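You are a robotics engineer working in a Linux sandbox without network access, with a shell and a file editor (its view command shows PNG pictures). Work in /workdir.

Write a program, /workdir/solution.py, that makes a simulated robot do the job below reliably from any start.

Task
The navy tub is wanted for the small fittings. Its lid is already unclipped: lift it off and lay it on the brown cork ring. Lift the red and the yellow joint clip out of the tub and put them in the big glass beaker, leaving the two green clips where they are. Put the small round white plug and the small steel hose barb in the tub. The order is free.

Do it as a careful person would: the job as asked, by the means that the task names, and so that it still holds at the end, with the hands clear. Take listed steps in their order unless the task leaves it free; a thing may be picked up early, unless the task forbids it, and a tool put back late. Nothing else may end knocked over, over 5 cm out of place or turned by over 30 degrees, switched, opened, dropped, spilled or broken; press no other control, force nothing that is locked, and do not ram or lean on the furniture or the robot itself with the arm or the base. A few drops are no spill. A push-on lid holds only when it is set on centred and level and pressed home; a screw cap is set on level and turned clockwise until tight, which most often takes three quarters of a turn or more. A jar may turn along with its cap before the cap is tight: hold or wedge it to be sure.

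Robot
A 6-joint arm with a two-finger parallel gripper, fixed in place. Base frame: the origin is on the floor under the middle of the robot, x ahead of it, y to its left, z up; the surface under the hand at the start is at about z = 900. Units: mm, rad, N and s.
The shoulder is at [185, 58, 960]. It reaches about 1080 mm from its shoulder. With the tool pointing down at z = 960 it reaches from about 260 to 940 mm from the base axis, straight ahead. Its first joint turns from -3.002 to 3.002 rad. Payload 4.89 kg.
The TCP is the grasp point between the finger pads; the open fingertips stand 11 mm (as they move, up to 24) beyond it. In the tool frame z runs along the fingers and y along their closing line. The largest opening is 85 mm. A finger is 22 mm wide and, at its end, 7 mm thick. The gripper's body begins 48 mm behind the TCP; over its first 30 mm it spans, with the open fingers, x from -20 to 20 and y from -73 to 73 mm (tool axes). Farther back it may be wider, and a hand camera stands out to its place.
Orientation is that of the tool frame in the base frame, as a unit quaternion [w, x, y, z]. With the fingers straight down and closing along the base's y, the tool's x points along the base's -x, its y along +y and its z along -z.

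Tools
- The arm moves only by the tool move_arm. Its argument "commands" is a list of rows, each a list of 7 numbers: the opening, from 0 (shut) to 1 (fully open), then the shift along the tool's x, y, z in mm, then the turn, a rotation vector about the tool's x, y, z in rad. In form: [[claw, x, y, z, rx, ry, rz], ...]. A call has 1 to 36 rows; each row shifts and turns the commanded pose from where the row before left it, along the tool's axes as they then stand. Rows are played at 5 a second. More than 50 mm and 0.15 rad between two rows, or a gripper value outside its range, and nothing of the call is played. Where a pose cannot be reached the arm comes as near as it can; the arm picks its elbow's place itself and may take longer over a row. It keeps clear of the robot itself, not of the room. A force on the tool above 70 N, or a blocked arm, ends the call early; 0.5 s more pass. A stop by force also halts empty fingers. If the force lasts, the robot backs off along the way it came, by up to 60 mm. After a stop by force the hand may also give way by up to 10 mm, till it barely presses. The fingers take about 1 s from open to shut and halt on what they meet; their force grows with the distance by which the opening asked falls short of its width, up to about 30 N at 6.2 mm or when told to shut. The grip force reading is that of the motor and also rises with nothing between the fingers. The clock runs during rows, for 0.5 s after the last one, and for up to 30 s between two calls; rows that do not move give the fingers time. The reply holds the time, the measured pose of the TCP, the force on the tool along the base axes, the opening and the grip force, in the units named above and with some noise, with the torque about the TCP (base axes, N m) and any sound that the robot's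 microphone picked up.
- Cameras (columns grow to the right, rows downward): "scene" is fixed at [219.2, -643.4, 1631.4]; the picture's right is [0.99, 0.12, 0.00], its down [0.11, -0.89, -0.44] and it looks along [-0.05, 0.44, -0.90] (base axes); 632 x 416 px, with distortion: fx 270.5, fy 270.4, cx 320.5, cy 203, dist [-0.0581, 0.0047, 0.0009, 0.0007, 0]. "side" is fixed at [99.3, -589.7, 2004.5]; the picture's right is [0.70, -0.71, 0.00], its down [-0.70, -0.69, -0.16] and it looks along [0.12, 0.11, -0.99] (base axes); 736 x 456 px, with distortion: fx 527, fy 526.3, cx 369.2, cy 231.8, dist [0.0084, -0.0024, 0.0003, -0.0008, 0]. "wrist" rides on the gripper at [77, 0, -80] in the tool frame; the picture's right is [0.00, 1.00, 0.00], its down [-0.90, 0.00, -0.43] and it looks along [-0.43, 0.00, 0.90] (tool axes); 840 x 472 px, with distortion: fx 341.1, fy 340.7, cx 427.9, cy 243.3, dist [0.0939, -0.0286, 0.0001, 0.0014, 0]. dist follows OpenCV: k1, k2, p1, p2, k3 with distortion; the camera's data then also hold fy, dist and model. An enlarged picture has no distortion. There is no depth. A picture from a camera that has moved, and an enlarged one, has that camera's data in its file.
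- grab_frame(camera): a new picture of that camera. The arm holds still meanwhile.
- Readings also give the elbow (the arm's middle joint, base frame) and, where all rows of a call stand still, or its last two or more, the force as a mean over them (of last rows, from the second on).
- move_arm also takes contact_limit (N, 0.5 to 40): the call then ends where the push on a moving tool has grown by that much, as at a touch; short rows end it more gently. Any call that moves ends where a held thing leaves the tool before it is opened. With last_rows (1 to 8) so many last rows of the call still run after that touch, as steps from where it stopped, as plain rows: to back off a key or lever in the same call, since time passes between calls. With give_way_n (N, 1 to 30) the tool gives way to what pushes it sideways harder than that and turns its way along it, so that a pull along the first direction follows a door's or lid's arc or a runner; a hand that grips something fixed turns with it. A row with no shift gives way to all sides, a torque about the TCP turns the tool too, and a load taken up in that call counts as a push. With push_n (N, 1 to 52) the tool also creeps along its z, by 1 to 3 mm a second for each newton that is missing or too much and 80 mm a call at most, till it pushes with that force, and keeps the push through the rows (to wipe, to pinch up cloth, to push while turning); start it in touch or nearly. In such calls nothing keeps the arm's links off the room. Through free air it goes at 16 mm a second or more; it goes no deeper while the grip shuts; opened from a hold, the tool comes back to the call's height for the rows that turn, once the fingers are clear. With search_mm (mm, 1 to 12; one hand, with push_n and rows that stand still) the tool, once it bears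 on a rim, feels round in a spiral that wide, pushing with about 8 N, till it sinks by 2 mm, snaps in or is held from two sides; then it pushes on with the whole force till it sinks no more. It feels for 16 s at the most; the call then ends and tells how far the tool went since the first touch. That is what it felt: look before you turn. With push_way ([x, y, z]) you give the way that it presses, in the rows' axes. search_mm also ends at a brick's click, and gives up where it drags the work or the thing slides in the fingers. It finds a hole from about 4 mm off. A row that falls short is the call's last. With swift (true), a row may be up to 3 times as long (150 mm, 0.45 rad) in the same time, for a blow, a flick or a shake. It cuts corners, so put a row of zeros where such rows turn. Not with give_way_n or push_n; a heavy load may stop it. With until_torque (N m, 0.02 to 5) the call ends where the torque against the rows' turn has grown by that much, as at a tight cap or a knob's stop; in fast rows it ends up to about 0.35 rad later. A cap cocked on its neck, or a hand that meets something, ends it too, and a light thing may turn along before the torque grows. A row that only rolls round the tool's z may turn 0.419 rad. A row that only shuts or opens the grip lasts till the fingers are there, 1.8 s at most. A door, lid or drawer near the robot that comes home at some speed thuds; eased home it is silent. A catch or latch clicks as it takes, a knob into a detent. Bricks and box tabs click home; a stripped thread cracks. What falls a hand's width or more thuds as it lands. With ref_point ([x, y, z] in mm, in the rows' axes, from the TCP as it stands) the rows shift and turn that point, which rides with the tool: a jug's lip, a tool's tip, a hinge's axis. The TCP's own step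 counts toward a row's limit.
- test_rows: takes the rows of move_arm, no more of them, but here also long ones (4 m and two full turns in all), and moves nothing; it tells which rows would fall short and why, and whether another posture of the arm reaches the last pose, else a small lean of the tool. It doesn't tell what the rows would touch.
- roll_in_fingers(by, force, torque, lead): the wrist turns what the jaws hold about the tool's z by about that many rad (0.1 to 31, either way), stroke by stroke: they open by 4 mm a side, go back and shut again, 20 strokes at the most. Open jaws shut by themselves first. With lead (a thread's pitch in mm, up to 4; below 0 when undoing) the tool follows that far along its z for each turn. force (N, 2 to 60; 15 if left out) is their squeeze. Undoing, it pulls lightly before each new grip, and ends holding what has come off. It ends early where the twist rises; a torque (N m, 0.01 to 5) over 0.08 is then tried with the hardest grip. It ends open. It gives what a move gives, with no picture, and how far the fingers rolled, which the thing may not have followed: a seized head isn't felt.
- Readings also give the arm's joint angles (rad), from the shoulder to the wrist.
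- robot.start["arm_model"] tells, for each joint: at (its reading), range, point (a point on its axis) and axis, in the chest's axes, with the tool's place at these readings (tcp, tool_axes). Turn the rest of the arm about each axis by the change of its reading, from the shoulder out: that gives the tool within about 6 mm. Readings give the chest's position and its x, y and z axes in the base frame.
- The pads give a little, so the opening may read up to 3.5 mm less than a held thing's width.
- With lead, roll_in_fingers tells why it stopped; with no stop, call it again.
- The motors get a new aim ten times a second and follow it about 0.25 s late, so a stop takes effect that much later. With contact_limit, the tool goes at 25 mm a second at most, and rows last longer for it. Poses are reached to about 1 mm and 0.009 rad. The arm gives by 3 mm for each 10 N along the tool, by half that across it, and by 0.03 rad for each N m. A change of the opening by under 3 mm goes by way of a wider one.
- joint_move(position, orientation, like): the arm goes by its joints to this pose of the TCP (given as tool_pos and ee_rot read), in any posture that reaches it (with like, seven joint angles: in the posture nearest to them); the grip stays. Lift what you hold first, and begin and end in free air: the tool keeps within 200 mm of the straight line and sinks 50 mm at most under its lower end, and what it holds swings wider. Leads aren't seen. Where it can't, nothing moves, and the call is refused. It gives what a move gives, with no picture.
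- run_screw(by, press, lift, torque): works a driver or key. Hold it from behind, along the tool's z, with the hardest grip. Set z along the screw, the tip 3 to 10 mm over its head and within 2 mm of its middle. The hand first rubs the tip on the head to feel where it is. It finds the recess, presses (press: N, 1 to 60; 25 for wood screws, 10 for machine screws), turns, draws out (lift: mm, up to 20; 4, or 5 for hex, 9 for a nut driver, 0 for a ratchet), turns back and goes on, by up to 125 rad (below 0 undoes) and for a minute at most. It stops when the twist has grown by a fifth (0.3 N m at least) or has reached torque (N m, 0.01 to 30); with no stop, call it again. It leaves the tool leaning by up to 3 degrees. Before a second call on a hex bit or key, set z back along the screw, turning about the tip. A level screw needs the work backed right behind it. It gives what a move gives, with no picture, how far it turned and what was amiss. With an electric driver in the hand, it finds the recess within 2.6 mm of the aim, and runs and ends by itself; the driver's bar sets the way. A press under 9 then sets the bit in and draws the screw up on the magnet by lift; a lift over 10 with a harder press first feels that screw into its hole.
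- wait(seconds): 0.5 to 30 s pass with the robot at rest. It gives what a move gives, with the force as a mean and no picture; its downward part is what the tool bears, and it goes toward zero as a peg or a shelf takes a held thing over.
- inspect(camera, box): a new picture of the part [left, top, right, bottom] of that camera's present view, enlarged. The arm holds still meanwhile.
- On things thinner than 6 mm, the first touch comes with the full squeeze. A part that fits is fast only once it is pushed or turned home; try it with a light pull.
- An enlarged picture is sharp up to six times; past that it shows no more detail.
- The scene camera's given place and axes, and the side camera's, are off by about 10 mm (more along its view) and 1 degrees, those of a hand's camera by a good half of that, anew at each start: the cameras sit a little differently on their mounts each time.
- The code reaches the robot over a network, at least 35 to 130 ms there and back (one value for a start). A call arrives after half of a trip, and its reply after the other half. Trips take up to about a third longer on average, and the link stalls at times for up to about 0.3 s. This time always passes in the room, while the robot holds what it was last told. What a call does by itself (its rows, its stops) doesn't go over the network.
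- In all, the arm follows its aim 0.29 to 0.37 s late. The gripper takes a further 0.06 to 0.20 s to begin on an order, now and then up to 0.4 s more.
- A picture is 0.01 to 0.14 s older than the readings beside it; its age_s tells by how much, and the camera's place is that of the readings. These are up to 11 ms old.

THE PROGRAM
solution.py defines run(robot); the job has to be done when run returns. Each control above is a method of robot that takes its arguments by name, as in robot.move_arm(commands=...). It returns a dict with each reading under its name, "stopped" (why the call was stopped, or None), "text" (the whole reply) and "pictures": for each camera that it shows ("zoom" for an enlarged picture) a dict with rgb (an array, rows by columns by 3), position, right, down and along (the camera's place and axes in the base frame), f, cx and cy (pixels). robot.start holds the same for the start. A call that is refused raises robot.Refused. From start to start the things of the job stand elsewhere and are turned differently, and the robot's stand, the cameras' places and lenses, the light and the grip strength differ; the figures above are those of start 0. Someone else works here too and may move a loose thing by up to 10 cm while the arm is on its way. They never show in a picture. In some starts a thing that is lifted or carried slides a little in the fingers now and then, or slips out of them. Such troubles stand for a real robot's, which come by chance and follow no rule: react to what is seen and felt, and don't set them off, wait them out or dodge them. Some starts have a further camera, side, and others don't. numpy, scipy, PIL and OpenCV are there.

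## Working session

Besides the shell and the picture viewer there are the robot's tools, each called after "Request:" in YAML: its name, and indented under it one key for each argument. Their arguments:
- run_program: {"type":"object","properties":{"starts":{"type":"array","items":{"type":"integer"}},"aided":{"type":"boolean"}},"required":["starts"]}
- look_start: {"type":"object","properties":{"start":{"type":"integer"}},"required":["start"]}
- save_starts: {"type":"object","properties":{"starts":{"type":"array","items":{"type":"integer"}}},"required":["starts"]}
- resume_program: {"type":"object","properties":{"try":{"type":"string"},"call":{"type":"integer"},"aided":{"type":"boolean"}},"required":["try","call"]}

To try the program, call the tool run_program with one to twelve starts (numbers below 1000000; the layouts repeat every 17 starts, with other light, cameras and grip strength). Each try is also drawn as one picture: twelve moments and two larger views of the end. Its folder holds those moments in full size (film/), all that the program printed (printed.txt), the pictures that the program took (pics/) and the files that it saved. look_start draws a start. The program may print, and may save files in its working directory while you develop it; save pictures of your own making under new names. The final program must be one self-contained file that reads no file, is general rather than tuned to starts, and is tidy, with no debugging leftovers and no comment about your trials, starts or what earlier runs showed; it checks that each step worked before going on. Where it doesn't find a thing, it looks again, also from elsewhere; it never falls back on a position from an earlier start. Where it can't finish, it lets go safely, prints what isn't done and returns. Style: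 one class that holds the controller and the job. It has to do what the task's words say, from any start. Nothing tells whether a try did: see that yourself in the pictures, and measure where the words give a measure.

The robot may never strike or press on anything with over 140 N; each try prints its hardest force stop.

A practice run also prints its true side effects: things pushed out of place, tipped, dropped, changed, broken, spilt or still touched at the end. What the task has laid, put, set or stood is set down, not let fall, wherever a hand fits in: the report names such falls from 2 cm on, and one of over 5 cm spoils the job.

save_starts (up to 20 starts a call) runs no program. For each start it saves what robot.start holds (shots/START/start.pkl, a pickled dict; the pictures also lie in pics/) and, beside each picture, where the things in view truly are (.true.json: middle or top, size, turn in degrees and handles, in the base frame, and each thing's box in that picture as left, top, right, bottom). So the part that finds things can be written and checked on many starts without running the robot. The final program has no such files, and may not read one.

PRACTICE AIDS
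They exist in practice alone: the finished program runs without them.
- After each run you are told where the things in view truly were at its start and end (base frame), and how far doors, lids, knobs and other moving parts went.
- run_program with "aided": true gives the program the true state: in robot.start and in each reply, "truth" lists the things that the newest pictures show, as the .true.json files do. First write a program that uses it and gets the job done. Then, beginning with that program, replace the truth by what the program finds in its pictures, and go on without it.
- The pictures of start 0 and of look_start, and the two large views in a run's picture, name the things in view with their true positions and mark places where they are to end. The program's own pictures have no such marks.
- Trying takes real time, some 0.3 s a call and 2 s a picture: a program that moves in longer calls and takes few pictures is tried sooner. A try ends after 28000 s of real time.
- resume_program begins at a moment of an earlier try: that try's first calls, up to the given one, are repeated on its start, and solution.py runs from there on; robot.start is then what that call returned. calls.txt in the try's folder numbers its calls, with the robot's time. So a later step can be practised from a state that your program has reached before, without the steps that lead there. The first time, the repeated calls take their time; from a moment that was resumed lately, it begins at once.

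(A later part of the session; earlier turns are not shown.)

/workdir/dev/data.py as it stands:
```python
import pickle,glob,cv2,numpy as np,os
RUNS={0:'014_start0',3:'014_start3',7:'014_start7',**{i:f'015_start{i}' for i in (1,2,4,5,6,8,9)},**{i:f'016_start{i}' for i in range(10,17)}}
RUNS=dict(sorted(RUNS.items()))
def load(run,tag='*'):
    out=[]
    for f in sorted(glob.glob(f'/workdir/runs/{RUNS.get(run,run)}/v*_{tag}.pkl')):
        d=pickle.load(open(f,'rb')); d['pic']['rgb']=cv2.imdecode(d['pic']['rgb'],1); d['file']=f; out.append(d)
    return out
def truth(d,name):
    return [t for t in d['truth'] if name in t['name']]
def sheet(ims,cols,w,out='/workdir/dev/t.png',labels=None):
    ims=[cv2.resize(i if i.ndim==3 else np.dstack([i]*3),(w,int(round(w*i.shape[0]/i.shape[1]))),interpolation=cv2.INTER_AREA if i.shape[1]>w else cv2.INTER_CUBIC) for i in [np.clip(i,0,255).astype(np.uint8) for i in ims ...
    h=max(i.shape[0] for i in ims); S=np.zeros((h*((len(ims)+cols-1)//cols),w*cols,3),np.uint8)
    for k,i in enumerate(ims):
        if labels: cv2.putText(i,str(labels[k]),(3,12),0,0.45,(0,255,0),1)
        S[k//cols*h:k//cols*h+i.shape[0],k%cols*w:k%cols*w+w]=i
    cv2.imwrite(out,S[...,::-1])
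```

```bash
cd /workdir/dev; cat p2_see.py
```

```text
    # ------------------------------------------------------------------ pictures

    def view_of(self, picture, on_hand=True):
        """A view: the picture, its camera's corrected pose, and where the fingers hide the room."""
        rot = np.column_stack([picture["right"], picture["down"], picture["along"]])
        pos = np.array(picture["position"], float)
        rgb = cv2.GaussianBlur(picture["rgb"].astype(np.float32), (0, 0), 0.7)
        view = {"rgb": rgb, "pos": pos, "rot": rot, "given": (pos, rot), "hand": (self.pos, self.rot),
                "centre": np.array([picture["cx"], picture["cy"]]), "dist": picture.get("dist", np.zeros(5)),
                "focal": np.array([picture["f"], picture.get("fy", picture["f"])])}
        hidden = np.zeros(rgb.shape[:2], np.uint8)
        if on_hand:
            view = self.remount(view, self.mount)
            balls = self.balls_at(view["hand"], self.width)
            depths = (balls[:, :3] - view["pos"]) @ view["rot"][:, 2]
            for pixel, radius, depth in zip(project(view, balls[:, :3]), balls[:, 3], depths):
                if depth > 25 and radius < 20:
                    size = int((radius + 4) * view["focal"][0] / depth)
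                    cv2.circle(hidden, tuple(int(v) for v in pixel), size, 1, -1)
        view["blind"] = np.where(hidden, np.nan, 0).astype(np.float32)
        grey = rgb.mean(2)
        closed = cv2.morphologyEx(grey, cv2.MORPH_CLOSE, disc(5))
        view["dark lines"] = cv2.GaussianBlur(100 * (closed - grey) / (closed + 30), (0, 0), 1.0) + view["blind"]
        view["not blue"] = rgb[..., 0] - rgb[..., 2] + view["blind"]
        view["not navy"] = 100 * view["not blue"] / (rgb[..., 0] + rgb[..., 2] + 30)
        view["not cork"] = 40 * np.log(rgb[..., 1:].mean(2) + 8) + view["blind"]
        return view

    def look(self, at=None):
        """A new view from the hand; with at, enlarged round that point."""
        view = self.view_of(self.robot.grab_frame(camera="wrist")["pictures"]["wrist"])
        if at is None:
            return view
        height, width = view["blind"].shape
        u, v = np.clip(np.nan_to_num(project(view, at)), (140, 80), (width - 141, height - 81)).astype(int).tolist()
        reply = self.robot.inspect(camera="wrist", box=[u - 140, v - 80, u + 140, v + 80])
        return self.view_of(reply["pictures"]["zoom"])

    @staticmethod
    def remount(view, mount):
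        """The view with its camera off the given place by mount: a shift and a turn in the tool's axes."""
        axes, (pos, rot) = view["hand"][1], view["given"]
        return dict(view, pos=pos + axes @ mount[:3], rot=turn(axes @ mount[3:], 1.0) @ rot)

    @staticmethod
    def fit(trace, guess, spread, reaches, kernel=STEP):
        """Moves a model till its outline lies on edges in the pictures.

        trace(params) gives for each picture an image, a view, outline points and points just
        outside them.  Returns the params, and the edge's strength at each outline point in sight.
        """
        def search(params, reach):
            steps = np.arange(-2 * reach - len(kernel) // 2, 2 * reach + len(kernel) // 2 + 1) / 2
            found = []
            for image, view, points, outer in trace(params):
                pixels = project(view, points)
                along = np.gradient(pixels, axis=0)
                normals = np.column_stack([along[:, 1], -along[:, 0]]) / (np.hypot(*along.T)[:, None] + 1e-9)
                normals *= np.sign(((project(view, outer) - pixels) * normals).sum(1))[:, None]
                profile = read_off(image, pixels[:, None] + normals[:, None] * steps[:, None])
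                rise = np.lib.stride_tricks.sliding_window_view(profile, len(kernel), axis=1) @ kernel
                seen = np.isfinite(rise[:, 2 * reach])
                rise = np.nan_to_num(rise, nan=-1e3)
                offsets = rise.argmax(1) / 2 - reach
                found.append(np.column_stack([pixels + normals * offsets[:, None], normals, rise.max(1), seen]))
            return np.vstack(found)

        params, spread = np.array(guess, float), np.array(spread, float)
        for reach in reaches:
            found = search(params, reach)
            use = (found[:, 5] > 0) & (found[:, 4] > 2)
            if use.sum() < 12:
                break
            edges = found[use]
            weights = np.minimum(edges[:, 4] / np.median(edges[:, 4]), 1.0)

            def misfit(p, scale=0.5 + reach * 0.15):
                pixels = np.vstack([project(view, points) for _, view, points, _ in trace(p)])[use]
                off = np.nan_to_num(((pixels - edges[:, :2]) * edges[:, 2:4]).sum(1)) / scale
                return np.concatenate([weights * np.sign(off) * np.sqrt(np.log1p(off ** 2)), (p - guess) / spread])

            params = optimize.least_squares(misfit, params, x_scale=spread, max_nfev=12).x
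        found = search(params, 2)
        return params, found[found[:, 5] > 0, 4]

    def calibrate(self, views, things=()):
        """Finds how the camera sits on the hand, and returns the views corrected for it.

        The open fingers stay put in all the views, and the things stay put on the bench.
        """
        backdrop = np.max([view["rgb"].mean(2) for view in views], axis=0)
        place = np.mean([(view["given"][0] - view["hand"][0]) @ view["hand"][1] for view in views], axis=0)
        axes = Rotation.from_matrix([view["hand"][1].T @ view["given"][1] for view in views]).mean().as_matrix()
        on_hand = dict(views[0], hand=(np.zeros(3), np.eye(3)), given=(place, axes))
        fingers = [(np.linspace(a, b, count) * (1, side, 1), np.multiply(out, (1, side, 1)))
                   for a, b, out, count in FINGER_EDGES for side in (1, -1)]

        def trace(params):
            mount, places = params[:6], params[6:].reshape(-1, 3)
            parts = [(backdrop, self.remount(on_hand, mount), points, points + out) for points, out in fingers]
            return parts + [part for thing, place in zip(things, places) for view in views
                            for part in self.contours(placed(thing, place), self.remount(view, mount))]

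        guess = np.concatenate([self.mount * bool(things)] + [[*thing["pos"][:2], thing["yaw"]] for thing in things])
        params, strength = self.fit(trace, guess, [5.0] * 3 + [0.008] * 3 + [20, 20, 0.2] * len(things),
                                    (16, 8, 4, 2) if things else (45, 25, 10, 4, 2))
        if np.mean(strength > 6) < 0.6:
            raise Trouble("the camera does not show the fingers where they should be")
        self.mount = params[:6]
        return [self.remount(view, self.mount) for view in views]

    # ------------------------------------------------------------------ finding the big things

    @staticmethod
    def contours(thing, view):
        """Where a view should show a big thing's edges: image, view, points, and points just outside."""
        size = thing["size"]
        if size == BEAKER:
            circles = [(outline((r, r, r, 0), count), thing["pos"] + UP * z) for r, z, count in BEAKER_LINES]
            return [(view["dark lines"], view, middle + circle, middle + circle * 1.1) for circle, middle in circles]
        points = outline(size, 100) @ turn(UP, thing["yaw"]).T + thing["pos"]
        normals = np.cross(np.roll(points, -1, axis=0) - np.roll(points, 1, axis=0), UP)
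        far = ((view["pos"] - points) * normals).sum(1) < 0
        points[far, 2] += size[3]
        if size == RING:  # its edges are bevelled
            points += (thing["pos"] + UP * size[3] / 2 - points) * np.where(far, 0.07, 0.03)[:, None]
        if size == TUB:  # its foot is lost in its reflection
            normals[~far] = np.nan
        if size == LID:  # its back edge is lost against the tub
            normals[(points - thing["pos"]) @ heading(thing["yaw"]) > LID[1] - 25] = np.nan
        image = view[{LID: "not blue", TUB: "not navy", RING: "not cork"}[size]]
        return [(image, view, points, points + normals * 0.1)]

    def refine(self, views, thing):
        """The thing fitted to the edges in the views, with the share of its outline that shows."""
        def trace(place):
            return [part for view in views for part in self.contours(placed(thing, place), view)]

        scale = max(view["focal"][0] / np.linalg.norm(thing["pos"] - view["pos"]) for view in views)
        kernel, least = (LINE, 4) if thing["size"] == BEAKER else (STEP, 6)
        place, strength = self.fit(trace, [*thing["pos"][:2], thing["yaw"]], [20, 20, 0.2],
                                   [max(int(mm * scale), 2) for mm in (14, 7, 3, 1.5)], kernel)
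        return dict(placed(thing, place), share=np.sum(strength > least) / max(len(strength), 40))

    @staticmethod
    def coloured(views, thing, colour):
        """The share of a band round the thing's top that shows its colour."""
        band = outline(np.subtract(thing["size"], 10), 40) @ turn(UP, thing["yaw"]).T
        band += thing["pos"] + UP * thing["size"][3]
        tint = np.concatenate([read_off(tinted(view, colour) + view["blind"], project(view, band)) for view in views])
        return np.sum(tint > 0.5) / max(np.isfinite(tint).sum(), 15)

    def search_box(self, views, colour, thing, reach, avoid=None):
        """The thing shifted, and turned by up to 45 degrees, to where a patch of its colour fits it best."""
        size = thing["size"]
        grid, cells = plan_grid(thing["pos"] + UP * size[3], reach + 130, 5.0), plan_grid(np.zeros(3), 150, 5.0)
        plan = sum(np.nan_to_num(lay_flat(view, tinted(view, colour), grid) - 0.3) for view in views)
        if avoid is not None:
            plan[gap_aside(avoid, grid) < 0] = 0
        allowed, best = np.linalg.norm(grid[..., :2] - thing["pos"][:2], axis=2) <= reach, (-np.inf, thing)
        for yaw in thing["yaw"] + np.radians([0] if size[2] == size[0] else range(-45, 46, 5)):
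            gap = gap_aside(thing_at(np.zeros(3), size, yaw), cells)
            inside = (gap < 0) & (gap > (-24 if size == RING else -np.inf))
            score = np.where(allowed, mean_under(plan, inside) - mean_under(plan, (gap > 4) & (gap < 24)), -np.inf)
            if score.max() > best[0]:
                best = (score.max(), thing_at(peak(grid, score) - UP * size[3], size, yaw))
        return best[1]

    def settle(self, views, thing):
        """Fits the lid or the tub.  Shading before its front can pass for its edge, so a farther fit is preferred."""
        back = heading(thing["yaw"])
        fits = [self.refine(views, dict(thing, pos=thing["pos"] + back * shift)) for shift in (0, 14)]
        return max(fits, key=lambda fitted: fitted["share"] + 0.005 * fitted["pos"] @ back)

    def find_navy(self, views, thing, reach, avoid=None):
        """The lid or the tub round its former place, or None."""
        found = self.settle(views, thing)
        for swing in (0, np.pi / 2):
            if found["share"] < 0.75:
                start = self.search_box(views, "navy", dict(thing, yaw=thing["yaw"] + swing), reach, avoid)
                found = max(found, self.settle(views, start), key=lambda fitted: fitted["share"])
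        return found if found["share"] > 0.5 else None

    def find_ring(self, views, near, reach):
        """The cork ring within reach of a place, or None."""
        start = thing_at(at_height(near, BENCH), RING)
        fits = [self.refine(views, guess) for guess in (start, self.search_box(views, "cork", start, reach))]
        found = max(fits, key=lambda fitted: fitted["share"])
        return found if found["share"] > 0.35 and self.coloured(views, found, "cork") > 0.65 else None

    def find_beaker(self, views, near, reach):
        """The beaker within reach of a place, by the thin dark circles of its rim and foot, or None."""
        grid, radii, score = plan_grid(at_height(near, BENCH), reach + 60, 2.5), plan_radii(60, 2.5), 0
        for view in views:
            circles = 0
            for radius, height, _ in BEAKER_LINES:
                plan = lay_flat(view, np.clip(view["dark lines"] - 2, 0, 10), grid + UP * height)
                off = abs(radii - radius)
                circles = circles + mean_under(plan, off < 2) - mean_under(plan, abs(off - 8) < 2)
            score = score + cv2.dilate(circles, np.ones((3, 3)))
        score[np.linalg.norm(grid[..., :2] - near[:2], axis=2) > reach] = -np.inf
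        for name in {"lid", "tub", "ring"} & set(self.things):
            score[gap_aside(self.things[name], grid) < 25] = -np.inf
        found = self.refine(views, thing_at(peak(grid, score), BEAKER))
        return found if found["share"] > 0.5 else None

    # ------------------------------------------------------------------ finding the small things

    @staticmethod
    def find_clips(view, colour, grid, allowed):
        """The places of the clips of one colour that lie on the allowed part of a grid of 1 mm."""
        plan = (lay_flat(view, tinted(view, colour), grid + UP * CLIP[3] * 0.72) > 0.5) & allowed
        places = []
        for _ in range(2 if colour == "green clip" else 1):
            near = np.linalg.norm(grid - peak(grid, mean_under(plan, disc(20))), axis=2) < 26
            if (plan & near).sum() > 70:
                middle, _ = cv2.minEnclosingCircle(grid[plan & near][:, :2].astype(np.float32))
                places.append(at_height(middle, grid[0, 0, 2]))
            plan &= ~near
        return places

    @staticmethod
    def find_fittings(view, grid, allowed):
        """The fittings on the allowed part of a grid of 0.5 mm, by name.

        However it lies, a fitting has an edge close by in every direction.  The plug is light and smooth.
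        """
        clips = cv2.dilate(sum(tinted(view, colour) for colour in (*CLIPS, "green clip")), disc(7))
        levels = np.where(clips[..., None] > 0, np.nan, np.log(view["rgb"] + 30))
        grey, tint = (lay_flat(view, image, grid + UP * 14)
                      for image in (levels.mean(2), 2 * (levels[..., 2] - levels[..., 0])))
        slopes = np.nan_to_num([np.gradient(cv2.GaussianBlur(plan, (0, 0), blur), 0.5)
                                for plan, blur in ((grey, 0.8), (tint, 1.5))])
        cells, rims, beyond = plan_grid(np.zeros(3), 28, 0.5), [], []
        for angle in np.arange(12) * np.pi / 12:
            along, across = cells @ heading(angle), cells @ heading(angle + np.pi / 2)
            stretch = ((abs(along) < 0.3) & (abs(across) < 2.5))[48:-48, 48:-48]
            power = sum(mean_under(dx * np.cos(angle) + dy * np.sin(angle), stretch) ** 2
                        - mean_under(dy * np.cos(angle) - dx * np.sin(angle), stretch) ** 2 / 2 for dy, dx in slopes)
            edge = power.clip(0) / (power.clip(0) + 0.035 ** 2)
            for side, (maps, middle) in product((1, -1), ((rims, 11.5), (beyond, 24))):
                ray = (abs(across) < 0.3) & (abs(along * side - middle) < 4)
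                maps.append(cv2.dilate(edge, np.uint8(ray), borderValue=0))
        score = cv2.GaussianBlur(np.sort(rims, axis=0)[:5].mean(0) - 0.3 * np.median(beyond, axis=0), (0, 0), 2)
        score[~allowed] = 0
        found = {}
        for _ in FITTINGS:
            best, distance = score.max(), np.linalg.norm(grid - peak(grid, score), axis=2)
            place = np.average(grid.reshape(-1, 3), 0, ((score - best + 0.25).clip(0) * (distance < 12)).ravel())
            inner = np.linalg.norm(grid - place, axis=2) < 7
            glints, light = np.hypot(*slopes[0])[inner].mean(), np.mean(grey[inner] > np.log(90))
            if best + glints / 3 > LIKELY:
                name = "plug" if glints < 0.07 and light > 0.5 else "barb"
                found.setdefault(name, dict(thing_at(place, FITTING), score=best + glints / 3))
            score[distance < 28] = 0
        return found

    def open_to(self, view, grid):
        """Where on a grid the view is near enough to see small things, and no big thing is in its way."""
        rays = view["pos"] - grid
        clear = np.linalg.norm(rays, axis=2) < 750
        for thing in (self.things[name] for name in ("lid", "tub", "ring")):
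            for height in thing["pos"][2] + np.array([0, 0.5, 1]) * thing["size"][3]:
                crossing = grid + rays * ((height - grid[..., 2]) / rays[..., 2])[..., None]
                clear &= (gap_aside(thing, crossing) > 8) | (grid[..., 2] > BENCH + RING[3])
        return clear

    def map_bench(self, views):
        """Notes where small things may lie on the bench or the lid, best first, and all else as clutter.

        What lies there shows sharp edges from every side, which glare and reflections do not.
        """
        offsets = plan_grid(np.array([-280.0, -130.0, 10.0]), 460, 2.0)[:, 70:-70]
        grid, lid = self.on_bench(offsets), self.things["lid"]
        grid[gap_aside(lid, grid) < 0, 2] = lid["pos"][2] + LID[3] + 10
        maps = []
        for view in views:
            levels = np.log(view["rgb"] + 40)
            levels -= cv2.GaussianBlur(levels, (0, 0), 4)
            slope = np.sqrt((cv2.Sobel(levels, -1, 1, 0) ** 2 + cv2.Sobel(levels, -1, 0, 1) ** 2).mean(2)) / 8
            images = (cv2.GaussianBlur(slope, (0, 0), 1.5), cv2.dilate(sum(tinted(view, c) for c in CLIPS), disc(3)))
            maps.append(np.where(self.open_to(view, grid), [lay_flat(view, image, grid) for image in images], np.nan))
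        sightings = np.isfinite(maps).sum(0)[0]
        known = (sightings > 1) & (abs(gap_aside(lid, grid)) > 10) & (gap_aside(self.things["beaker"], grid) > 4)
        weakest = np.sqrt(np.sort(maps, axis=0)[:2, 0].prod(0))
        edges = np.where(known, np.clip((weakest - 0.007) / 0.014, 0, 1), 0).astype(np.float32)
        edges -= cv2.morphologyEx(cv2.dilate(edges, disc(1)), cv2.MORPH_OPEN, np.ones((45, 1))).clip(0, edges)
        if self.covered:
            edges[gap_aside(lid, grid) < 0] = 0
            self.clutter = grid[::3, ::3][cv2.erode(edges, disc(2))[::3, ::3] > 0.7][:, :2]
        radii = plan_radii(44, 2.0)
        crowding = mean_under(np.maximum(edges, 0.25 * ~known), disc(4))
        crowding = cv2.dilate(crowding, np.uint8((radii > 32) & (radii < 40)))
        score = mean_under(edges, radii < 15) - crowding / 2 - mean_under(edges, (radii > 24) & (radii < 40))
        score += 2 * mean_under(known & (np.nansum(maps, axis=0)[1] > 0.6 * sightings), radii < 18)
        score *= np.any([gap_aside(area, offsets) < 0 for area in FREE_BENCH], axis=0)
        self.things = {name: self.things[name] for name in BIG}
        for number in range(6):
            if score.max() > (0.15 if self.idle > 1 else 0.3):
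                place = peak(grid, score)
                self.things[f"spot {number}"] = thing_at(place - UP * 10, FITTING)
                score[np.linalg.norm(grid - place, axis=2) < 32] = 0
```

```bash
cd /workdir/dev; sed -n 1,290p p3_job.py
```

```text
    # ------------------------------------------------------------------ looking round

    def on_bench(self, offsets):
        """The points that lie so far behind the tub's first place, left of it, and over the bench."""
        return self.site["pos"] + np.asarray(offsets, float) @ turn(UP, self.site["yaw"]).T

    def need(self, name, found):
        """Keeps a thing that was looked for.  Returns how far it is from where it was thought to be."""
        if found is None:
            raise Trouble(f"the {name} is not in sight")
        former, self.things[name] = self.things.get(name, found), found
        if name == "lid" and self.covered:
            self.things["tub"] = thing_at(at_height(found["pos"] + heading(found["yaw"]) * LID_SHIFT, BENCH),
                                          TUB, found["yaw"])
        return apart(former["pos"], found["pos"])

    def place_gear(self):
        self.site = self.things["tub"]
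        balls = np.vstack([np.linspace(a, b, 6) for chain in GEAR for a, b in zip(chain, chain[1:])])
        self.gear = np.column_stack([self.on_bench(balls[:, :3]), balls[:, 3]])

    def find_site(self):
        """Finds the lid roughly with all the cameras, taking the hand round the robot till it shows."""
        if self.solve((self.pos + UP * 30, self.rot), False) is None:  # too near the robot's mast to swing away
            self.move((at_height(self.pos, BENCH + 250), self.rot))
        for aside in (0.0, -0.8, 0.5, -0.4):
            views = [self.view_of(self.robot.grab_frame(camera=name)["pictures"][name], name == "wrist")
                     for name in self.robot.start["pictures"]]
            patch = thing_at(at_height(self.shoulder + (600, 0, 0), BENCH + TUB[3]), (90, 90, 90, LID[3]))
            pos = self.search_box(views, "navy", patch, 850)["pos"]
            lid = self.search_box(views, "navy", thing_at(pos, LID, bearing(pos - self.shoulder)), 60)
            if max(self.coloured([view], lid, "navy") for view in views) > 0.6:
                self.need("lid", lid)
                return self.place_gear()
            arc = np.linspace(bearing(self.pos - self.shoulder), aside, 4)[1:]
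            self.move(*(self.upright(at_height(self.shoulder + heading(angle) * 420, BENCH + 270)) for angle in arc))
        raise Trouble("the tub is not in sight")

    def tour(self, number):
        """Views over the bench from several stations, which shift from one tour to the next."""
        self.take_posture(False)
        self.opening = FULL_OPEN
        views = []
        for *place, facing in STATIONS:
            pos = self.on_bench(place + heading(2.4 * number) * min(number, 2) * 20)
            swing = self.site["yaw"] + facing + 0.15 * np.sin(2 * number) - bearing(pos - self.shoulder)
            try:
                self.travel(self.upright(pos, swing))
                views.append(self.look())
            except Trouble as trouble:
                print(f"A viewpoint is left out: {trouble}.")
        if len(views) < 2:
            raise Trouble("the bench cannot be looked over")
        return views

    def take_stock(self, number):
        """Finds the big things anew, and the small ones that lie about."""
        if self.site is None:
            self.find_site()
        views, front = self.tour(number), self.on_bench((-350, -130, 0))
        if not self.calibrated:
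            views = self.calibrate(views)
            views = self.calibrate(views, (self.search_box(views, "navy", self.things["lid"], 150),
                                           self.search_box(views, "cork", thing_at(front, RING), 480)))
        if self.covered:
            self.need("lid", self.find_navy(views, self.things["lid"], 150))
            self.need("ring", self.find_ring(views, front, 480))
        else:
            self.check_lid(views)
        if not self.calibrated:
            self.calibrated = True
            self.place_gear()
        self.need("beaker", self.find_beaker(views, front, 480))
        self.map_bench(views)

    def check_lid(self, views):
        """Finds the lid that has left the tub, level on the ring or else on the bench."""
        fits = [self.find_navy(views, dict(self.things["lid"], pos=at_height(self.things["ring"]["pos"], height)),
                               reach, self.things["tub"]) for height, reach in ((BENCH + RING[3], 60), (BENCH, 300))]
        lid = max(filter(None, fits), key=lambda fitted: fitted["share"], default=None)
        self.need("lid", lid)
        if lid["pos"][2] > BENCH and apart(lid["pos"], self.things["ring"]["pos"]) < RING[0] - 15:
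            self.done.add("lid")

    def look_down(self, point, heights):
        """Brings the camera straight over a point, from whichever side has room, and looks closely."""
        poses = []
        for height in heights:
            for swing in (0.0, 0.8, -0.8, 1.6, -1.6):
                rot = self.upright(point + UP * height, swing)[1]
                poses.append((point + UP * (height - self.camera[2]) - rot @ self.camera, rot))
        self.opening = FULL_OPEN
        self.travel(max(poses, key=lambda pose: min(self.clearance([pose], FULL_OPEN, False), 15)))
        return self.look(point + UP * 10)

    def look_in_tub(self):
        """Finds the tub and what lies in it."""
        self.opening = FULL_OPEN
        self.things = {name: thing for name, thing in self.things.items()
                       if name in BIG or gap_aside(self.things["tub"], thing["pos"]) > 0}
        for _ in range(3):
            tub = self.things["tub"]
            pos = tub["pos"] + UP * 100 - heading(tub["yaw"] + np.pi / 2) * 15
            self.travel(self.upright(pos, tub["yaw"] - bearing(pos - self.shoulder)))
            view = self.look()
            if self.need("tub", self.find_navy([view], tub, 120, self.things["lid"])) < 15:
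                break
        tub = self.things["tub"]
        grid = plan_grid(tub["pos"] + UP * TUB_FLOOR, 135, 1.0)
        for colour in (*CLIPS, "green clip"):
            for number, place in enumerate(self.find_clips(view, colour, grid, gap_aside(tub, grid) < 0)):
                self.things[colour + " too" * number] = thing_at(place, CLIP)
        grid = plan_grid(tub["pos"] + UP * TUB_FLOOR, 135, 0.5)
        fittings = self.find_fittings(view, grid, gap_aside(tub, grid) < -8)
        self.things.update(fittings)
        self.done = self.done.difference(FITTINGS).union(fittings)

    def look_in_beaker(self):
        """Ticks off the clips that lie in the beaker."""
        view = self.look_down(self.things["beaker"]["pos"], (BEAKER[3] + 70,))
        grid = plan_grid(self.things["beaker"]["pos"] + UP * 3, 70, 1.0)
        inside = gap_aside(self.things["beaker"], grid) < 0
        self.done.update(name for name in CLIPS if self.find_clips(view, name, grid, inside))

    def identify(self, spot):
        """Looks closely at a spot.  Returns the name of the thing to be moved that lies there, or None.

        A shape that is only somewhat like the barb, and has lain there from the first, is left alone.
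        """
        view = self.look_down(self.things[spot]["pos"], (150, 110, 80))
        pos = self.things.pop(spot)["pos"]
        found = {name: thing_at(place, CLIP) for name in CLIPS
                 for place in self.find_clips(view, name, plan_grid(pos, 60, 1.0), plan_radii(60, 1.0) < 35)}
        found.update(self.find_fittings(view, plan_grid(pos, 56, 0.5), plan_radii(56, 0.5) < 22))
        for name, thing in found.items():
            gaps = np.linalg.norm(self.clutter - thing["pos"][:2], axis=1)
            doubtful = name == "barb" and thing["score"] < SURE and (gaps < 16).any()
            if name not in self.done and not doubtful:
                self.things[name], self.clutter = thing, self.clutter[gaps > 24]
                return name
        return None

    # ------------------------------------------------------------------ the lid

    @staticmethod
    def pinch_pose(edge, yaw, hold, pitch, width, gap=0.0):
        """The pose with the lower pad gap under the point edge of a lid that points along yaw.

        hold is (place along the edge, skew of the fingers, side of the camera).
        """
        _, skew, side = hold
        along, across = heading(yaw + skew), heading(yaw + skew + np.pi / 2) * side
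        rot = turn(heading(yaw + np.pi / 2), pitch) @ np.column_stack([across, UP * side, along])
        return edge - rot[:, 2] * (tip_reach(width) - PINCH_DEPTH) + rot[:, 1] * side * (width / 2 - gap), rot

    def lifting_poses(self, lid, hold, pitch):
        """Poses to hover, slide over the edge, close in, tilt the lid, and raise it."""
        yaw, back = lid["yaw"], heading(lid["yaw"] + hold[1])
        edge = lid["pos"] - heading(yaw) * LID[1] + heading(yaw + np.pi / 2) * hold[0]
        rise = 15 + 160 * (pitch - np.radians(23))
        tilt = np.arcsin(rise / 150)
        return [self.pinch_pose(edge + shift, yaw, hold, angle, width, gap) for shift, angle, width, gap in (
            (UP * 90 - back * 25, np.radians(35), PINCH_OPEN, 6), (UP * 8 - back * 24, pitch, PINCH_OPEN, 6),
            (UP * 0, pitch, PINCH_OPEN, 6), (UP * 0, pitch, 15, 0), (UP * rise, tilt + 0.02, 9, 0),
            (UP * (rise + 50), tilt, LID[3], 0))]

    def laying_poses(self, middle, yaw, hold, pitch):
        """Poses to hover, touch the ring's far rim, lower the loose lid flat, and draw back."""
        back, left = heading(yaw), heading(yaw + np.pi / 2)
        ring = self.things["ring"]
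        reach = RING[0] - 4 + (ring["pos"] - middle) @ back
        pivot = at_height(middle, BENCH + RING[3]) + back * reach + left * hold[0]
        tilt = np.radians(14)

        def edge(angle):
            return pivot - (back * np.cos(angle) - UP * np.sin(angle)) * (LID[1] + reach)

        away = -heading(yaw + hold[1])
        return [self.pinch_pose(point, yaw, hold, angle, width, gap) for point, angle, width, gap in (
            (edge(tilt) + UP * 60, tilt, LID[3], 0), (edge(tilt), tilt, LID[3], 0), (edge(tilt), tilt, 16, 0),
            (edge(tilt / 2), (tilt + pitch) / 2, 16, 0), (edge(tilt / 2), (tilt + pitch) / 2, 24, 0),
            (edge(0), pitch, 24, 0), (edge(0), pitch, 24, 4), (edge(0) + away * 24, pitch, 24, 4),
            (edge(0) + away * 30 + UP * 90, pitch, 24, 4))]

    def clutter_gap(self, pose, width):
        """How far the hand stays from the low things on the bench that are no part of the job."""
        if not len(self.clutter):
            return np.inf
        balls = self.balls_at(pose, width)
        aside = np.linalg.norm(balls[:, None, :2] - self.clutter, axis=2).min(1)
        return (np.maximum(aside, balls[:, 2] - BENCH - 20) - balls[:, 3]).min()

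    def low_gap(self, pose, width):
        """A measure of the room under a hand that is level and low over the bench."""
        balls = self.balls_at(pose, width)
        return min((balls[:, 2] - balls[:, 3]).min() - BENCH + 8, max(self.clutter_gap(pose, width) + 4, 2.5))

    def plan_pinch(self, along):
        """The best way to pinch the lid's overhanging edge at one place: its merit, the hold and the pitch."""
        best = (-np.inf, None, None)
        for skew, side, pitch in product(np.radians([0, 12, 24]) * -np.sign(along or 1), (1, -1), PITCHES):
            cost = abs(along) * 0.06 + abs(skew) * 4 + (pitch - 0.4) * 35 + (side < 0) * 0.2
            if 15 - cost > best[0]:
                poses = self.lifting_poses(self.things["lid"], (along, skew, side), pitch)
                gap = min(self.clearance(poses[:3], PINCH_OPEN, True, ("lid", "tub")), 15,
                          self.clearance(poses[3:], 10, True, ("lid", "tub")), self.low_gap(poses[2], PINCH_OPEN))
                if gap > 2 and gap - cost > best[0]:
                    best = (gap - cost, (along, skew, side), pitch)
        return best

    def plan_lifting(self):
        """The hold and the pitch that leave the most room at the tub and at the ring; untried holds come first."""
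        options = [self.plan_pinch(along) for along in (0, -15, 15, -30, 30, -45, 45, -60, 60, -72, 72)]
        best = (-np.inf, None, None)
        for merit, hold, pitch in sorted(options, key=lambda option: -option[0]):
            merit -= 4 * self.tried["lid"].count(hold)
            if merit > best[0]:
                merit += min(self.plan_laying(hold, self.things["lid"]["yaw"])[0] - 6, 0)
            if merit > best[0]:
                best = (merit, hold, pitch)
        if best[1] is None:
            raise Trouble("the hand has no room to move the lid")
        self.tried["lid"].append(best[1])
        return best[1:]

    def plan_laying(self, hold, present):
        """Where, which way round and how steeply to lay the lid: the merit, the lid there, and the poses."""
        ring, best = self.things["ring"], (-np.inf, None, None)
        others = {name: outline(thing["size"], 60) @ turn(UP, thing["yaw"]).T + thing["pos"]
                  for name, thing in self.things.items() if name not in ("ring", "lid")}
        load, self.load = self.load, NO_LOAD
        for swing in np.radians(sorted(range(-75, 76, 5), key=abs)):
            yaw = present + swing
            for shift in [np.zeros(3)] + [heading(a) * r for r in (8, 16) for a in np.arange(8) * np.pi / 4 + yaw]:
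                lid = thing_at(at_height(ring["pos"] + shift, BENCH + RING[3]), LID, yaw)
                gaps = {name: gap_aside(lid, points).min() for name, points in others.items()}
                room = min(16, *(gap if name in BIG else max(gap * 0.4, gap * 0.05 - 1) for name, gap in gaps.items()))
                for pitch in PITCHES[1:]:
                    cost = abs(swing) * 3 + np.linalg.norm(shift) * 0.45 + (pitch - 0.5) * 15
                    if room > -5 and room - cost > best[0]:
                        poses = self.laying_poses(lid["pos"], yaw, hold, pitch)
                        gap = min(self.clearance(poses[:2] + poses[6:], 24, True, ("ring", "lid")), room,
                                  self.low_gap(poses[6], 24))
                        if gap > -5 and gap - cost > best[0] and self.reachable(poses[0], poses[6]):
                            best = (gap - cost, lid, poses)
        self.load = load
        return best

    def reachable(self, *poses):
        """Whether the flipped wrist stays on top, and clear of the robot's own shoulder and upper arm."""
        for pose in poses:
            arm = self.solve(pose, True)
            if arm is None or arm[0][4] > 1.6:
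                return False
            joints, links = arm
            out, left = heading(joints[0]), heading(joints[0] + np.pi / 2)
            root = self.shoulder + left * self.side_step
            body = np.vstack([np.linspace(root, root + 300 * (out * np.sin(joints[1]) + UP * np.cos(joints[1])), 7),
                              self.shoulder, self.shoulder - UP * 80])
            wrist = np.vstack([links[:5, :3], pose[0] - pose[1][:, 2] * (self.hand_length + 20)])
            if np.linalg.norm(wrist[:, None] - body, axis=2).min() < 135:
                return False
        return True

    def ring_has_moved(self, found):
        if found is None or apart(found["pos"], self.things["ring"]["pos"]) < 12:
            return False
        self.things["ring"] = found
        return True

    def lift_lid(self):
        """Pinches the lid's edge and raises it.  Returns the hold and the poses that led there."""
        self.opening = PINCH_OPEN
        self.take_posture(True)
        hold, pitch = self.plan_lifting()
        self.travel(self.lifting_poses(self.things["lid"], hold, pitch)[0])
        views = [self.look()]
        former = self.things["lid"]
        lid = self.settle(views, former)
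        if lid["share"] < 0.55 or apart(lid["pos"], former["pos"]) > 11:
            raise Trouble("the lid is not where it was")
        if self.ring_has_moved(self.find_ring(views, self.things["ring"]["pos"], 110)):
            raise Trouble("the ring is not where it was")
        self.need("lid", dict(former, pos=(former["pos"] + lid["pos"]) / 2))
        poses = hover, before, around, closed, tilted, raised = self.lifting_poses(self.things["lid"], hold, pitch)
        self.move(self.between(self.aim, before, 0.6), step=25)
        if self.feel(before, around) > 4:
            self.move(before, hover, step=12)
            raise Trouble("the hand met something on its way to the lid's edge")
```

```bash
cd /workdir/dev; sed -n 290,560p p3_job.py; cat p9_tail.py d_log.py
```

```text
            raise Trouble("the hand met something on its way to the lid's edge")
        self.opening = 15
        self.move(closed, step=5)
        self.opening = 0
        self.move(tilted, raised, step=22)
        if not 3 < self.width < 10:
            raise Trouble("the lid is not in the fingers")
        flat = self.pinch_pose(np.array([-LID[1], hold[0], 0]), 0.0, hold, 0.0, LID[3])
        rim = (outline(LID, 28) + UP * 3 - flat[0]) @ flat[1]
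        self.load = np.column_stack([rim, np.full(len(rim), 4.0)])
        return hold, poses

    def lay_lid(self, hold, yaw):
        """Brings the lid down on the ring and slips the fingers off it."""
        for number in range(5):
            _, lid, poses = self.plan_laying(hold, yaw)
            if lid is None:
                raise Trouble("there is no room for the lid on the ring")
            hover, touch, loose, half, looser, flat, free, back, clear = poses
            self.travel((hover[0] + (UP * 30 - heading(lid["yaw"]) * 50) * (number % 2), hover[1]), step=25)
            found = self.find_ring([self.look()], self.things["ring"]["pos"], 120)
            if found is None or self.ring_has_moved(found):
                continue
            self.check_hold("lid")
            self.move(hover, self.between(hover, touch, 0.7), step=15)
            self.feel(touch, step=4)
            found = self.refine([self.look()], self.things["ring"])
            if number > 0 or (found["share"] > 0.3 and apart(found["pos"], self.things["ring"]["pos"]) < 15):
                break
            self.move(hover, step=15)
        else:
            raise Trouble("the ring is not in sight")
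        self.load, self.things["lid"] = NO_LOAD, lid
        self.opening = 16
        self.move(loose, half, step=14)
        self.opening = 24
        self.move(looser, flat, free, step=14)
        self.move(back, step=8)
        self.move(clear, step=25)

    def move_lid(self):
        """Takes the lid to the ring; where that fails, it goes back on the tub."""
        hold, (hover, before, around, closed, tilted, raised) = self.lift_lid()
        lid, self.covered = self.things.pop("lid"), False
        try:
            self.lay_lid(hold, lid["yaw"])
        except Trouble:
            if self.holding():
                self.travel(raised, step=25)
                self.move(tilted, step=12)
                self.load, self.covered = NO_LOAD, True
                self.opening = 15
                self.move(closed, step=8)
                self.opening = PINCH_OPEN
                self.move(around, step=8)
                self.move(before, step=8)
                self.move(hover, step=20)
            raise
        finally:
            self.things.setdefault("lid", lid)

    # ------------------------------------------------------------------ the small things

    @staticmethod
    def over(pose, distance=66.0):
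        """The pose from which the hand comes straight along its fingers to this one."""
        return pose[0] - pose[1][:, 2] * distance, pose[1]

    def grounded(self, point, rot, widths, floor):
        """The pose with point on the tool's axis and the fingertips just clear of the floor."""
        tips = np.array([(x, y * (w / 2 + 7), tip_reach(w)) for w in widths for x in (-11, 11) for y in (-1, 1)])
        depth = (point[2] + (tips @ rot[2]).min() - floor - 2.5) / -rot[2, 2]
        return point + rot[:, 2] * depth, rot

    def plan_grasp(self, name):
        """The pose and opening that take a small thing with the most room; untried sides come first."""
        thing, best = self.things[name], (-np.inf, None, None, None)
        middle, width = thing["pos"] + UP * thing["size"][3] / 2, 2 * thing["size"][0]
        for swing, tilt in product(np.radians(sorted(range(-120, 121, 15), key=abs)), (0.0, 0.3, -0.3, 0.6, -0.6)):
            rot = self.upright(middle + UP * 15, swing)[1] @ turn([0, 1, 0], tilt)
            repeats = sum(abs(swing - former) < 0.4 for former in self.tried[name])
            for spare in (22, 16, 10):
                cost = abs(swing) + abs(tilt) * 12 + abs(rot[2, 1]) * 15 - spare * 0.25 + repeats
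                if 8 - cost > best[0]:
                    pose = self.grounded(middle, rot, (width, width + spare), thing["pos"][2])
                    way = [self.over(pose, distance) for distance in (0, 15, 40, 66)]
                    gap = min(self.clearance(way, width + spare, False, (name,)), 8)
                    cost += np.clip(4 - self.clutter_gap(pose, width + spare), 0, 6)
                    if gap > -3 and gap - cost > best[0]:
                        best = (gap - cost, pose, width + spare, swing)
        if best[1] is None:
            raise Trouble(f"the {name} is hemmed in")
        self.tried[name].append(best[3])
        return best[1:3]

    def holding(self):
        if len(self.load):
            self.grip(0)
            if self.width < 3:
                self.load = NO_LOAD
        return len(self.load) > 0

    def check_hold(self, name):
        if self.width < 3:
            raise Trouble(f"the {name} is not in the fingers")

    def pick(self, name):
        """Takes a small thing up.  Returns the pose in which it was gripped."""
        pose, self.opening = self.plan_grasp(name)
        self.travel(self.over(pose))
        pos = self.things[name]["pos"]
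        if name in CLIPS:
            places = self.find_clips(self.look(), name, plan_grid(pos, 70, 1.0), plan_radii(70, 1.0) < 45)
            if not places or apart(places[0], pos) > 10:
                raise Trouble(f"the {name} is not where it was")
            pose = (pose[0] + places[0] - pos, pose[1])
        self.move(self.over(pose, 50), step=15)
        if self.feel(pose) > 5:
            self.move(self.over(pose), step=15)
            raise Trouble(f"the fingers met something on their way down to the {name}")
        self.grip(0)
        del self.things[name]
        self.load = np.array([[0, 0, (pos + UP * 12 - self.pos) @ self.rot[:, 2], 14.0]])
        self.move(self.over(pose), step=15)
        self.check_hold(name)
        return pose

    def release(self, spare):
        self.grip(self.width + spare)
        self.load = NO_LOAD

    def set_down(self, pose):
        """From over this pose, stands the held thing on the floor there and draws back."""
        self.move(self.over(pose, 45), step=15)
        self.feel(self.over(pose, 12), self.over(pose, -4), step=3)
        self.release(12)
        self.move(self.over(pose), step=12)

    def put_in_beaker(self, name):
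        """Lets the clip go as deep in the beaker as the hand fits."""
        balls = self.hand_balls(self.width + 6)
        wide = balls[np.hypot(balls[:, 0], balls[:, 1]) + balls[:, 3] > BEAKER_BORE - 2]
        lowest = (wide[:, 2] + wide[:, 3]).max() + 2

        def over_rim(height):
            return self.upright(self.things["beaker"]["pos"] + UP * (BEAKER[3] + height))

        def find():
            return self.find_beaker([self.look()], self.things["beaker"]["pos"], 130)

        found = self.things["beaker"]
        for _ in range(5):
            self.travel(over_rim(65 if found else 130), step=30)
            found = find()
            if found is None or self.need("beaker", found) > 8:
                continue
            self.check_hold(name)
            above = over_rim(65)
            self.move(above, over_rim(48), step=15)
            if self.feel(over_rim(lowest)) < 12:
                found = find()
                if found and self.need("beaker", found) < 10:
                    self.release(6)
                    self.play([self.aim] * 2)
                    return self.move(above, step=12)
            self.move(above, step=15)
        raise Trouble("the hand does not get into the beaker")

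    def free_spot(self):
        """The pose that stands the held thing on the tub's floor with the most room."""
        tub, best = self.things["tub"], (-np.inf, None)
        floor = tub["pos"][2] + TUB_FLOOR
        for x, y, swing in product(range(-40, 41, 10), range(-60, 61, 10), np.radians([0, 40, -40])):
            spot = at_height(tub["pos"] + turn(UP, tub["yaw"]) @ (x, y, 0), floor + 12)
            cost = np.hypot(x, y) * 0.04 + x * 0.02 + abs(swing) * 2
            if 15 - cost > best[0]:
                pose = self.grounded(spot, self.upright(spot + UP * 12, swing)[1], (self.width,), floor)
                gap = min(self.clearance([self.over(pose, d) for d in (0, 25, 66)], self.width + 12, False), 15)
                if gap - cost > best[0]:
                    best = (gap - cost, pose)
        return best[1]

    def put_in_tub(self, name):
        pose = self.free_spot()
        self.travel(self.over(pose), step=30)
        if self.need("tub", self.find_navy([self.look()], self.things["tub"], 120, self.things["lid"])) > 10:
            raise Trouble("the tub is not where it was")
        self.check_hold(name)
        self.set_down(pose)

    def carry(self, name):
        """Takes a small thing to its place and looks for it there; where that fails, it goes back."""
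        put, check = ((self.put_in_beaker, self.look_in_beaker) if name in CLIPS else
                      (self.put_in_tub, self.look_in_tub))
        pose = self.pick(name)
        try:
            put(name)
        except Trouble:
            if self.holding():
                self.travel(self.over(pose), step=30)
                self.set_down(pose)
            raise
        check()

    # ------------------------------------------------------------------ the job

    def work(self, number):
        """One round: looks the bench over, and tries once each step that can be done now."""
        self.take_stock(number)
        if self.covered:
            return self.move_lid()
        untried = {*CLIPS, *FITTINGS}
        for name in CLIPS:
            if name not in self.done:
                self.look_in_tub()
                if name in self.things:
                    untried.remove(name)
                    self.attempt(self.carry, name)
                else:
                    self.attempt(self.look_in_beaker)
        self.look_in_tub()
        for spot in [name for name in self.things if name.startswith("spot")]:
            name = untried - self.done and self.attempt(self.identify, spot)
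            if name:
                untried.discard(name)
                self.attempt(self.carry, name)

    def let_go(self):
        """Lowers whatever is still held onto what is below it, and frees the hand."""
        if self.holding():
            start = self.aim
            self.feel((at_height(start[0], BENCH), start[1]))
            self.release(20)
            self.move(self.over(self.aim, 30), self.over(start, 30), step=15)

    def attempt(self, step, *arguments):
        """Runs a step.  If it fails, or a fit breaks down on a poor picture, the hand is freed."""
        try:
            return step(*arguments)
        except (Trouble, self.robot.Refused, ValueError, ArithmeticError) as trouble:
            print(f"Trouble: {trouble}.")
        if step != self.let_go:
            self.attempt(self.let_go)
        return None

    def withdraw(self):
        if self.site is not None:
            self.travel(self.open_air(self.flipped))

    def do(self):
        """Works in rounds till all is done, or till several rounds in a row have brought nothing."""
        number = 0
        while len(self.done) < len(STEPS) and self.idle < 6 and number < 20:
            before = len(self.done)
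            self.attempt(self.work, number)
            number, self.idle = number + 1, 0 if len(self.done) > before else self.idle + 1
        self.attempt(self.withdraw)
        left = [text for name, text in STEPS.items() if name not in self.done]
        print("Not done: " + "; ".join(left) + "." if left else "The job is done.")


def run(robot):
    Job(robot).do()


import pickle, traceback, builtins, sys
LOG=open('log.txt','w')
def print(*a): builtins.print(*a,file=LOG,flush=True)
np.set_printoptions(suppress=True,precision=1,linewidth=200,legacy='1.25')
FULL={'lid':'navy tub lid','tub':'navy clip tub','ring':'cork ring','beaker':'big beaker','plug':'white blanking plug','barb':'steel hose barb'}
class Spy:
    def __init__(s,r): s.r=r; s.start=r.start; s.Refused=r.Refused; s.n=0; s.T={}; s.clips=[]; s.upd(r.start)
    def upd(s,o):
        s.clips=[t for t in o.get('truth') or [] if t['name']=='joint clip'] or s.clips
        for t in o.get('truth') or []:
            p=s.T.get(t['name'])
            if p and t['name'] in FULL.values() and t['name']!='navy tub lid' and apart(p['centre'],t['centre'])>8 and not len(s.j.load): print('  (moved',t['name'],p['centre'],t['centre'],t['tilt'],')')
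            s.T[t['name']]=t
    def __getattr__(s,k):
        def f(**a):
            o=getattr(s.r,k)(**a); s.upd(o)
            if k in('grab_frame','inspect'):
                fr=[x.name for x in traceback.extract_stack() if x.name not in('f','look','look_down','find','<listcomp>','<dictcomp>')]; tag=fr[-1]+('Z' if k=='inspect' else '')
                p=list(o['pictures'].values())[0]; q=dict(p); q['rgb']=cv2.imencode('.png',p['rgb'])[1]; j=s.j
                pickle.dump(dict(pic=q,pos=j.pos,rot=j.rot,width=j.width,load=j.load,mount=j.mount,things=dict(j.things),site=j.site,truth=o.get('truth'),tag=tag),open(f'v{s.n:03d}_{tag}.pkl','wb')); s.n+=1
            return o
        return f
class Dev(Job):
    clock=0
    def read(self, reply):
        self.clock=reply['clock']; self.text=reply['text']; super().read(reply)
        fr=[x.name for x in traceback.extract_stack()][-5:-1]
        if reply.get('stopped'): print('  STOP t',self.clock,fr[:2],reply['stopped'][:110],np.round(reply['tool_pos']))
        if 'sound' in reply['text'] or 'heard' in reply['text']: print('  SOUND',self.clock,[l for l in reply['text'].split('\n') if 'sound' in l or 'heard' in l])
        if hasattr(self,'aim'): print('.',self.clock,*fr[:3],np.round(self.pos),'e',self.pos-self.aim[0],round(Rotation.from_matrix(self.rot.T@self.aim[1]).magnitude()*1000),'ask',round(self.opening),'w',reply['grip_width'],'F',reply['ft_force'])
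        return reply
    def err(self,name,t):
        if 'clip' in name: T=min(self.robot.clips,key=lambda c:apart(c['centre'],t['pos']),default=None)
        else: T=self.robot.T.get(FULL.get(name))
        return '' if T is None else f"ERR {apart(T['centre'],t['pos']):.1f} {(t['pos']-T['centre'])[:2]@turn(UP,self.site['yaw'] if self.site else 0)[:2,:2]}"
    def need(self,name,found):
        if found: print('  see',name,sys._getframe(1).f_code.co_name,np.round(found['pos']),round(found.get('share',0),2),self.err(name,found))
        return super().need(name,found)
    def find_ring(self,*a):
        r=super().find_ring(*a); print('  ring',sys._getframe(1).f_code.co_name,r and (round(r['share'],2),self.err('ring',r))); return r
    def find_fittings(self,*a):
        r=super().find_fittings(*a); print('  fittings',sys._getframe(1).f_code.co_name,{k:(round(float(v['score']),2),self.err(k,v)[:9]) for k,v in r.items()}); return r
    def map_bench(self,v):
        super().map_bench(v); print('  spots',[(np.round((t['pos']-self.site['pos'])@turn(UP,self.site['yaw']))[:2].astype(int).tolist(),[k for k in FITTINGS if FULL[k] in self.robot.T and apart(self.robot.T[FULL[k]]['centre'],t['pos'])<15]) for n,t in self.things.items() if 'spot' in n])
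    def work(self,n):
        print('ROUND',n,'t',self.clock,sorted(self.done)); super().work(n)
    def plan_lifting(self):
        r=super().plan_lifting(); print('  lift plan',np.round(r[0],2).tolist(),round(np.degrees(r[1]))); return r
    def plan_grasp(self,name):
        r=super().plan_grasp(name); print('  grasp plan',name,self.err(name,self.things[name]),'swing',round(np.degrees(wrap(bearing(-r[0][1][:,0])-bearing(r[0][0]-self.shoulder)))),'lean',round(np.degrees(np.arccos(-r[0][1][2,2]))),r[1],round(self.clearance([r[0]],r[1],False,(name,)),1)); return r
    def plan_laying(self,hold,present):
        r=super().plan_laying(hold,present); print('  lay plan',np.round(hold,2).tolist(),round(r[0],1) if r[1] else None,r[1] and (np.round(r[1]['pos']-self.things['ring']['pos']),round(np.degrees(r[1]['yaw']-present)))); return r
    def route(self,*a,**k):
        r=super().route(*a,**k)
        if r[1]<10: print('  route gap',round(r[1],1),'to',np.round(a[0][0]))
        return r
    def pick(self,name):
        r=super().pick(name); print('  picked',name,'t',self.clock,'w',self.width); return r


def run(robot):
    s=Spy(robot); j=s.j=Dev(s)
    try: j.do()
    except Exception as e:
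        print(traceback.format_exc()[-900:]); builtins.print('CRASH',repr(e))
    print('END t',j.clock,sorted(j.done)); builtins.print(len(j.done),'done')
```

```bash
cd /workdir/dev; cat u11.py; cat u9.py; cat off.py; ls ../runs | tail -40
```

```text
from off import *
runs=[os.path.basename(r) for r in sorted(glob.glob('/workdir/runs/02[01]_*')+glob.glob('/workdir/runs/018_*'))][int(sys.argv[1])::2]
for r in runs:
    out=[]
    TT=tours(r); T=TT[0]; A=alltruth(T)
    for mode in 'AB':
        j=newjob(); V=[view(j,d) for d in T]; j.site=T[0]['site']; j.things['lid']=T[0]['things']['lid']; front=j.on_bench((-350,-130,0))
        V=j.calibrate(V); ring=j.search_box(V,'cork',thing_at(front,RING),480)
        if mode=='A': lid=j.search_box(V,'navy',j.things['lid'],150)
        else: lid=j.find_navy(V,j.things['lid'],150); out.append(lid and round(lid['share'],2)); lid=lid or j.search_box(V,'navy',j.things['lid'],150)
        V=j.calibrate(V,(lid,ring))
        ring=j.find_ring(V,front,480); lid=j.find_navy(V,j.things['lid'],150); bk=j.find_beaker(V,front,480)
        out.append([round(apart(a['pos'],A[n]['centre']),1) for a,n in ((ring,'cork ring'),(lid,'navy tub lid'),(bk,'big beaker'))])
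    d=load(r,'lift_lid')[0]; j.things=d['things']; j.pos,j.rot,j.width,j.load=d['pos'],d['rot'],d['width'],d['load']; v=j.view_of(d['pic'])
    tl=th(truth(d,'tub lid')[0],LID)
    for dn in (-14,-8,0,8):
        f=j.settle([v],dict(tl,pos=tl['pos']+heading(tl['yaw'])*dn)); out.append(f"{apart(f['pos'],tl['pos']):.0f}/{f['share']:.2f}")
    T=TT[-1]; A=alltruth(T)
    if 'navy tub lid' in A and A['navy tub lid']['centre'][2]<940:
        j.things=dict(T[0]['things']); V=[view(j,d) for d in T]; j.covered=False; j.load=NO_LOAD; j.check_lid(V); out.append(('laid',round(apart(j.things['lid']['pos'],A['navy tub lid']['centre']),1)))
    print(r,*out,flush=True)
from off import *
ims=[]
for r in ('024_start55',):
    T=tours(r)[0]; j=newjob(); j.mount=lastmount(r); V=[view(j,d) for d in T]
    A=alltruth(T); tl=th(A['navy tub lid'],LID); R=turn(UP,tl['yaw'])
    print('site',(T[0]['things']['lid']['pos']-tl['pos'])@R)
    for dn in (-26,-20,-12,-6,0,6,12):
        l=j.refine(V,dict(tl,pos=tl['pos']+heading(tl['yaw'])*dn)); print(dn,np.round((l['pos']-tl['pos'])@R,1),round(l['share'],2))
    lid=dict(tl,pos=tl['pos']-heading(tl['yaw'])*12)
    for v in V[:5]:
        u,w=project(v,tl['pos']-heading(tl['yaw'])*60).astype(int); S=3; x0,y0=max(u-110,0),max(w-60,0)
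        im=cv2.resize(np.clip(255*(v['rgb'][y0:y0+120,x0:x0+220]/255)**0.6,0,255).astype(np.uint8),None,fx=S,fy=S,interpolation=cv2.INTER_CUBIC)
        for l,col in ((lid,(255,0,0)),(tl,(0,255,0))):
            _,_,p,o=j.contours(l,v)[0]
            for q in project(v,p[np.isfinite(o).all(1)]): cv2.circle(im,(int((q[0]-x0+.5)*S),int((q[1]-y0+.5)*S)),1,col,-1)
        ims.append(im)
sheet(ims,3,520)
import sys,time; sys.path.insert(0,'/workdir/dev')
from data import *
exec(''.join(open(f'/workdir/dev/{n}.py').read() for n in ('p0_head','p1_arm','p2_see','p3_job')))
np.set_printoptions(suppress=True,precision=1,linewidth=200,legacy='1.25')
START=pickle.load(open('/workdir/shots/0/start.pkl','rb'))
class Rb: start=START
def newjob(i=None):
    r=Rb()
    if i is not None: r.start=pickle.load(open(f'/workdir/shots/{i}/start.pkl','rb'))
    return Job(r)
def view(j,d,held=False):
    j.pos,j.rot,j.width=d['pos'],d['rot'],d['width']; j.load=np.array([[0,0,14,14.]]) if held else np.zeros((0,4)); return j.view_of(d['pic'])
def th(t,size):
    pos=at_height(t['centre'],t['foot_top_z'][0]); yaw=np.radians(t['yaw']+90)
    if heading(yaw)@pos<0: yaw+=np.pi
    return dict(pos=pos,yaw=yaw,size=size)
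def calibrated(i):
    j=newjob(i if isinstance(i,int) else None); D=load(i,'survey'); V=[view(j,d) for d in D]; ok=j.calibrate(V); assert ok
    return j,D,[view(j,d) for d in D]
def tours(run):
    D=load(run); out=[]
    for k,d in enumerate(D):
        if d['tag']=='tour':
            if k==0 or D[k-1]['tag']!='tour' or len(out[-1])==5: out.append([])
            out[-1].append(d)
    return out
def lastmount(run): return pickle.load(open(sorted(glob.glob(f'/workdir/runs/{run}/v*.pkl'))[-1],'rb'))['mount']
def alltruth(D): return {t['name']:t for d in D for t in d['truth']}
def setup(run,D,mount=None):
    j=newjob(); j.mount=lastmount(run) if mount is None else mount; T=alltruth(D)
    for n,f,s in (('lid','navy tub lid',LID),('tub','navy clip tub',TUB),('ring','cork ring',RING),('beaker','big beaker',BEAKER)):
        if f in T: j.things[n]=th(T[f],s)
    j.site=D[-1]['site']
    return j,[view(j,d) for d in D]
018_start20
018_start21
018_start22
018_start23
018_start24
019_start25
019_start30
020_start23
020_start27
020_start28
020_start29
020_start30
020_start31
020_start32
020_start33
021_start34
021_start35
021_start36
021_start37
021_start38
021_start39
021_start40
021_start41
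021_start46
021_start47
021_start48
021_start49
022_start37
024_start37
024_start42
024_start43
024_start44
024_start45
024_start50
024_start51
024_start52
024_start53
024_start54
024_start55
024_start56
```

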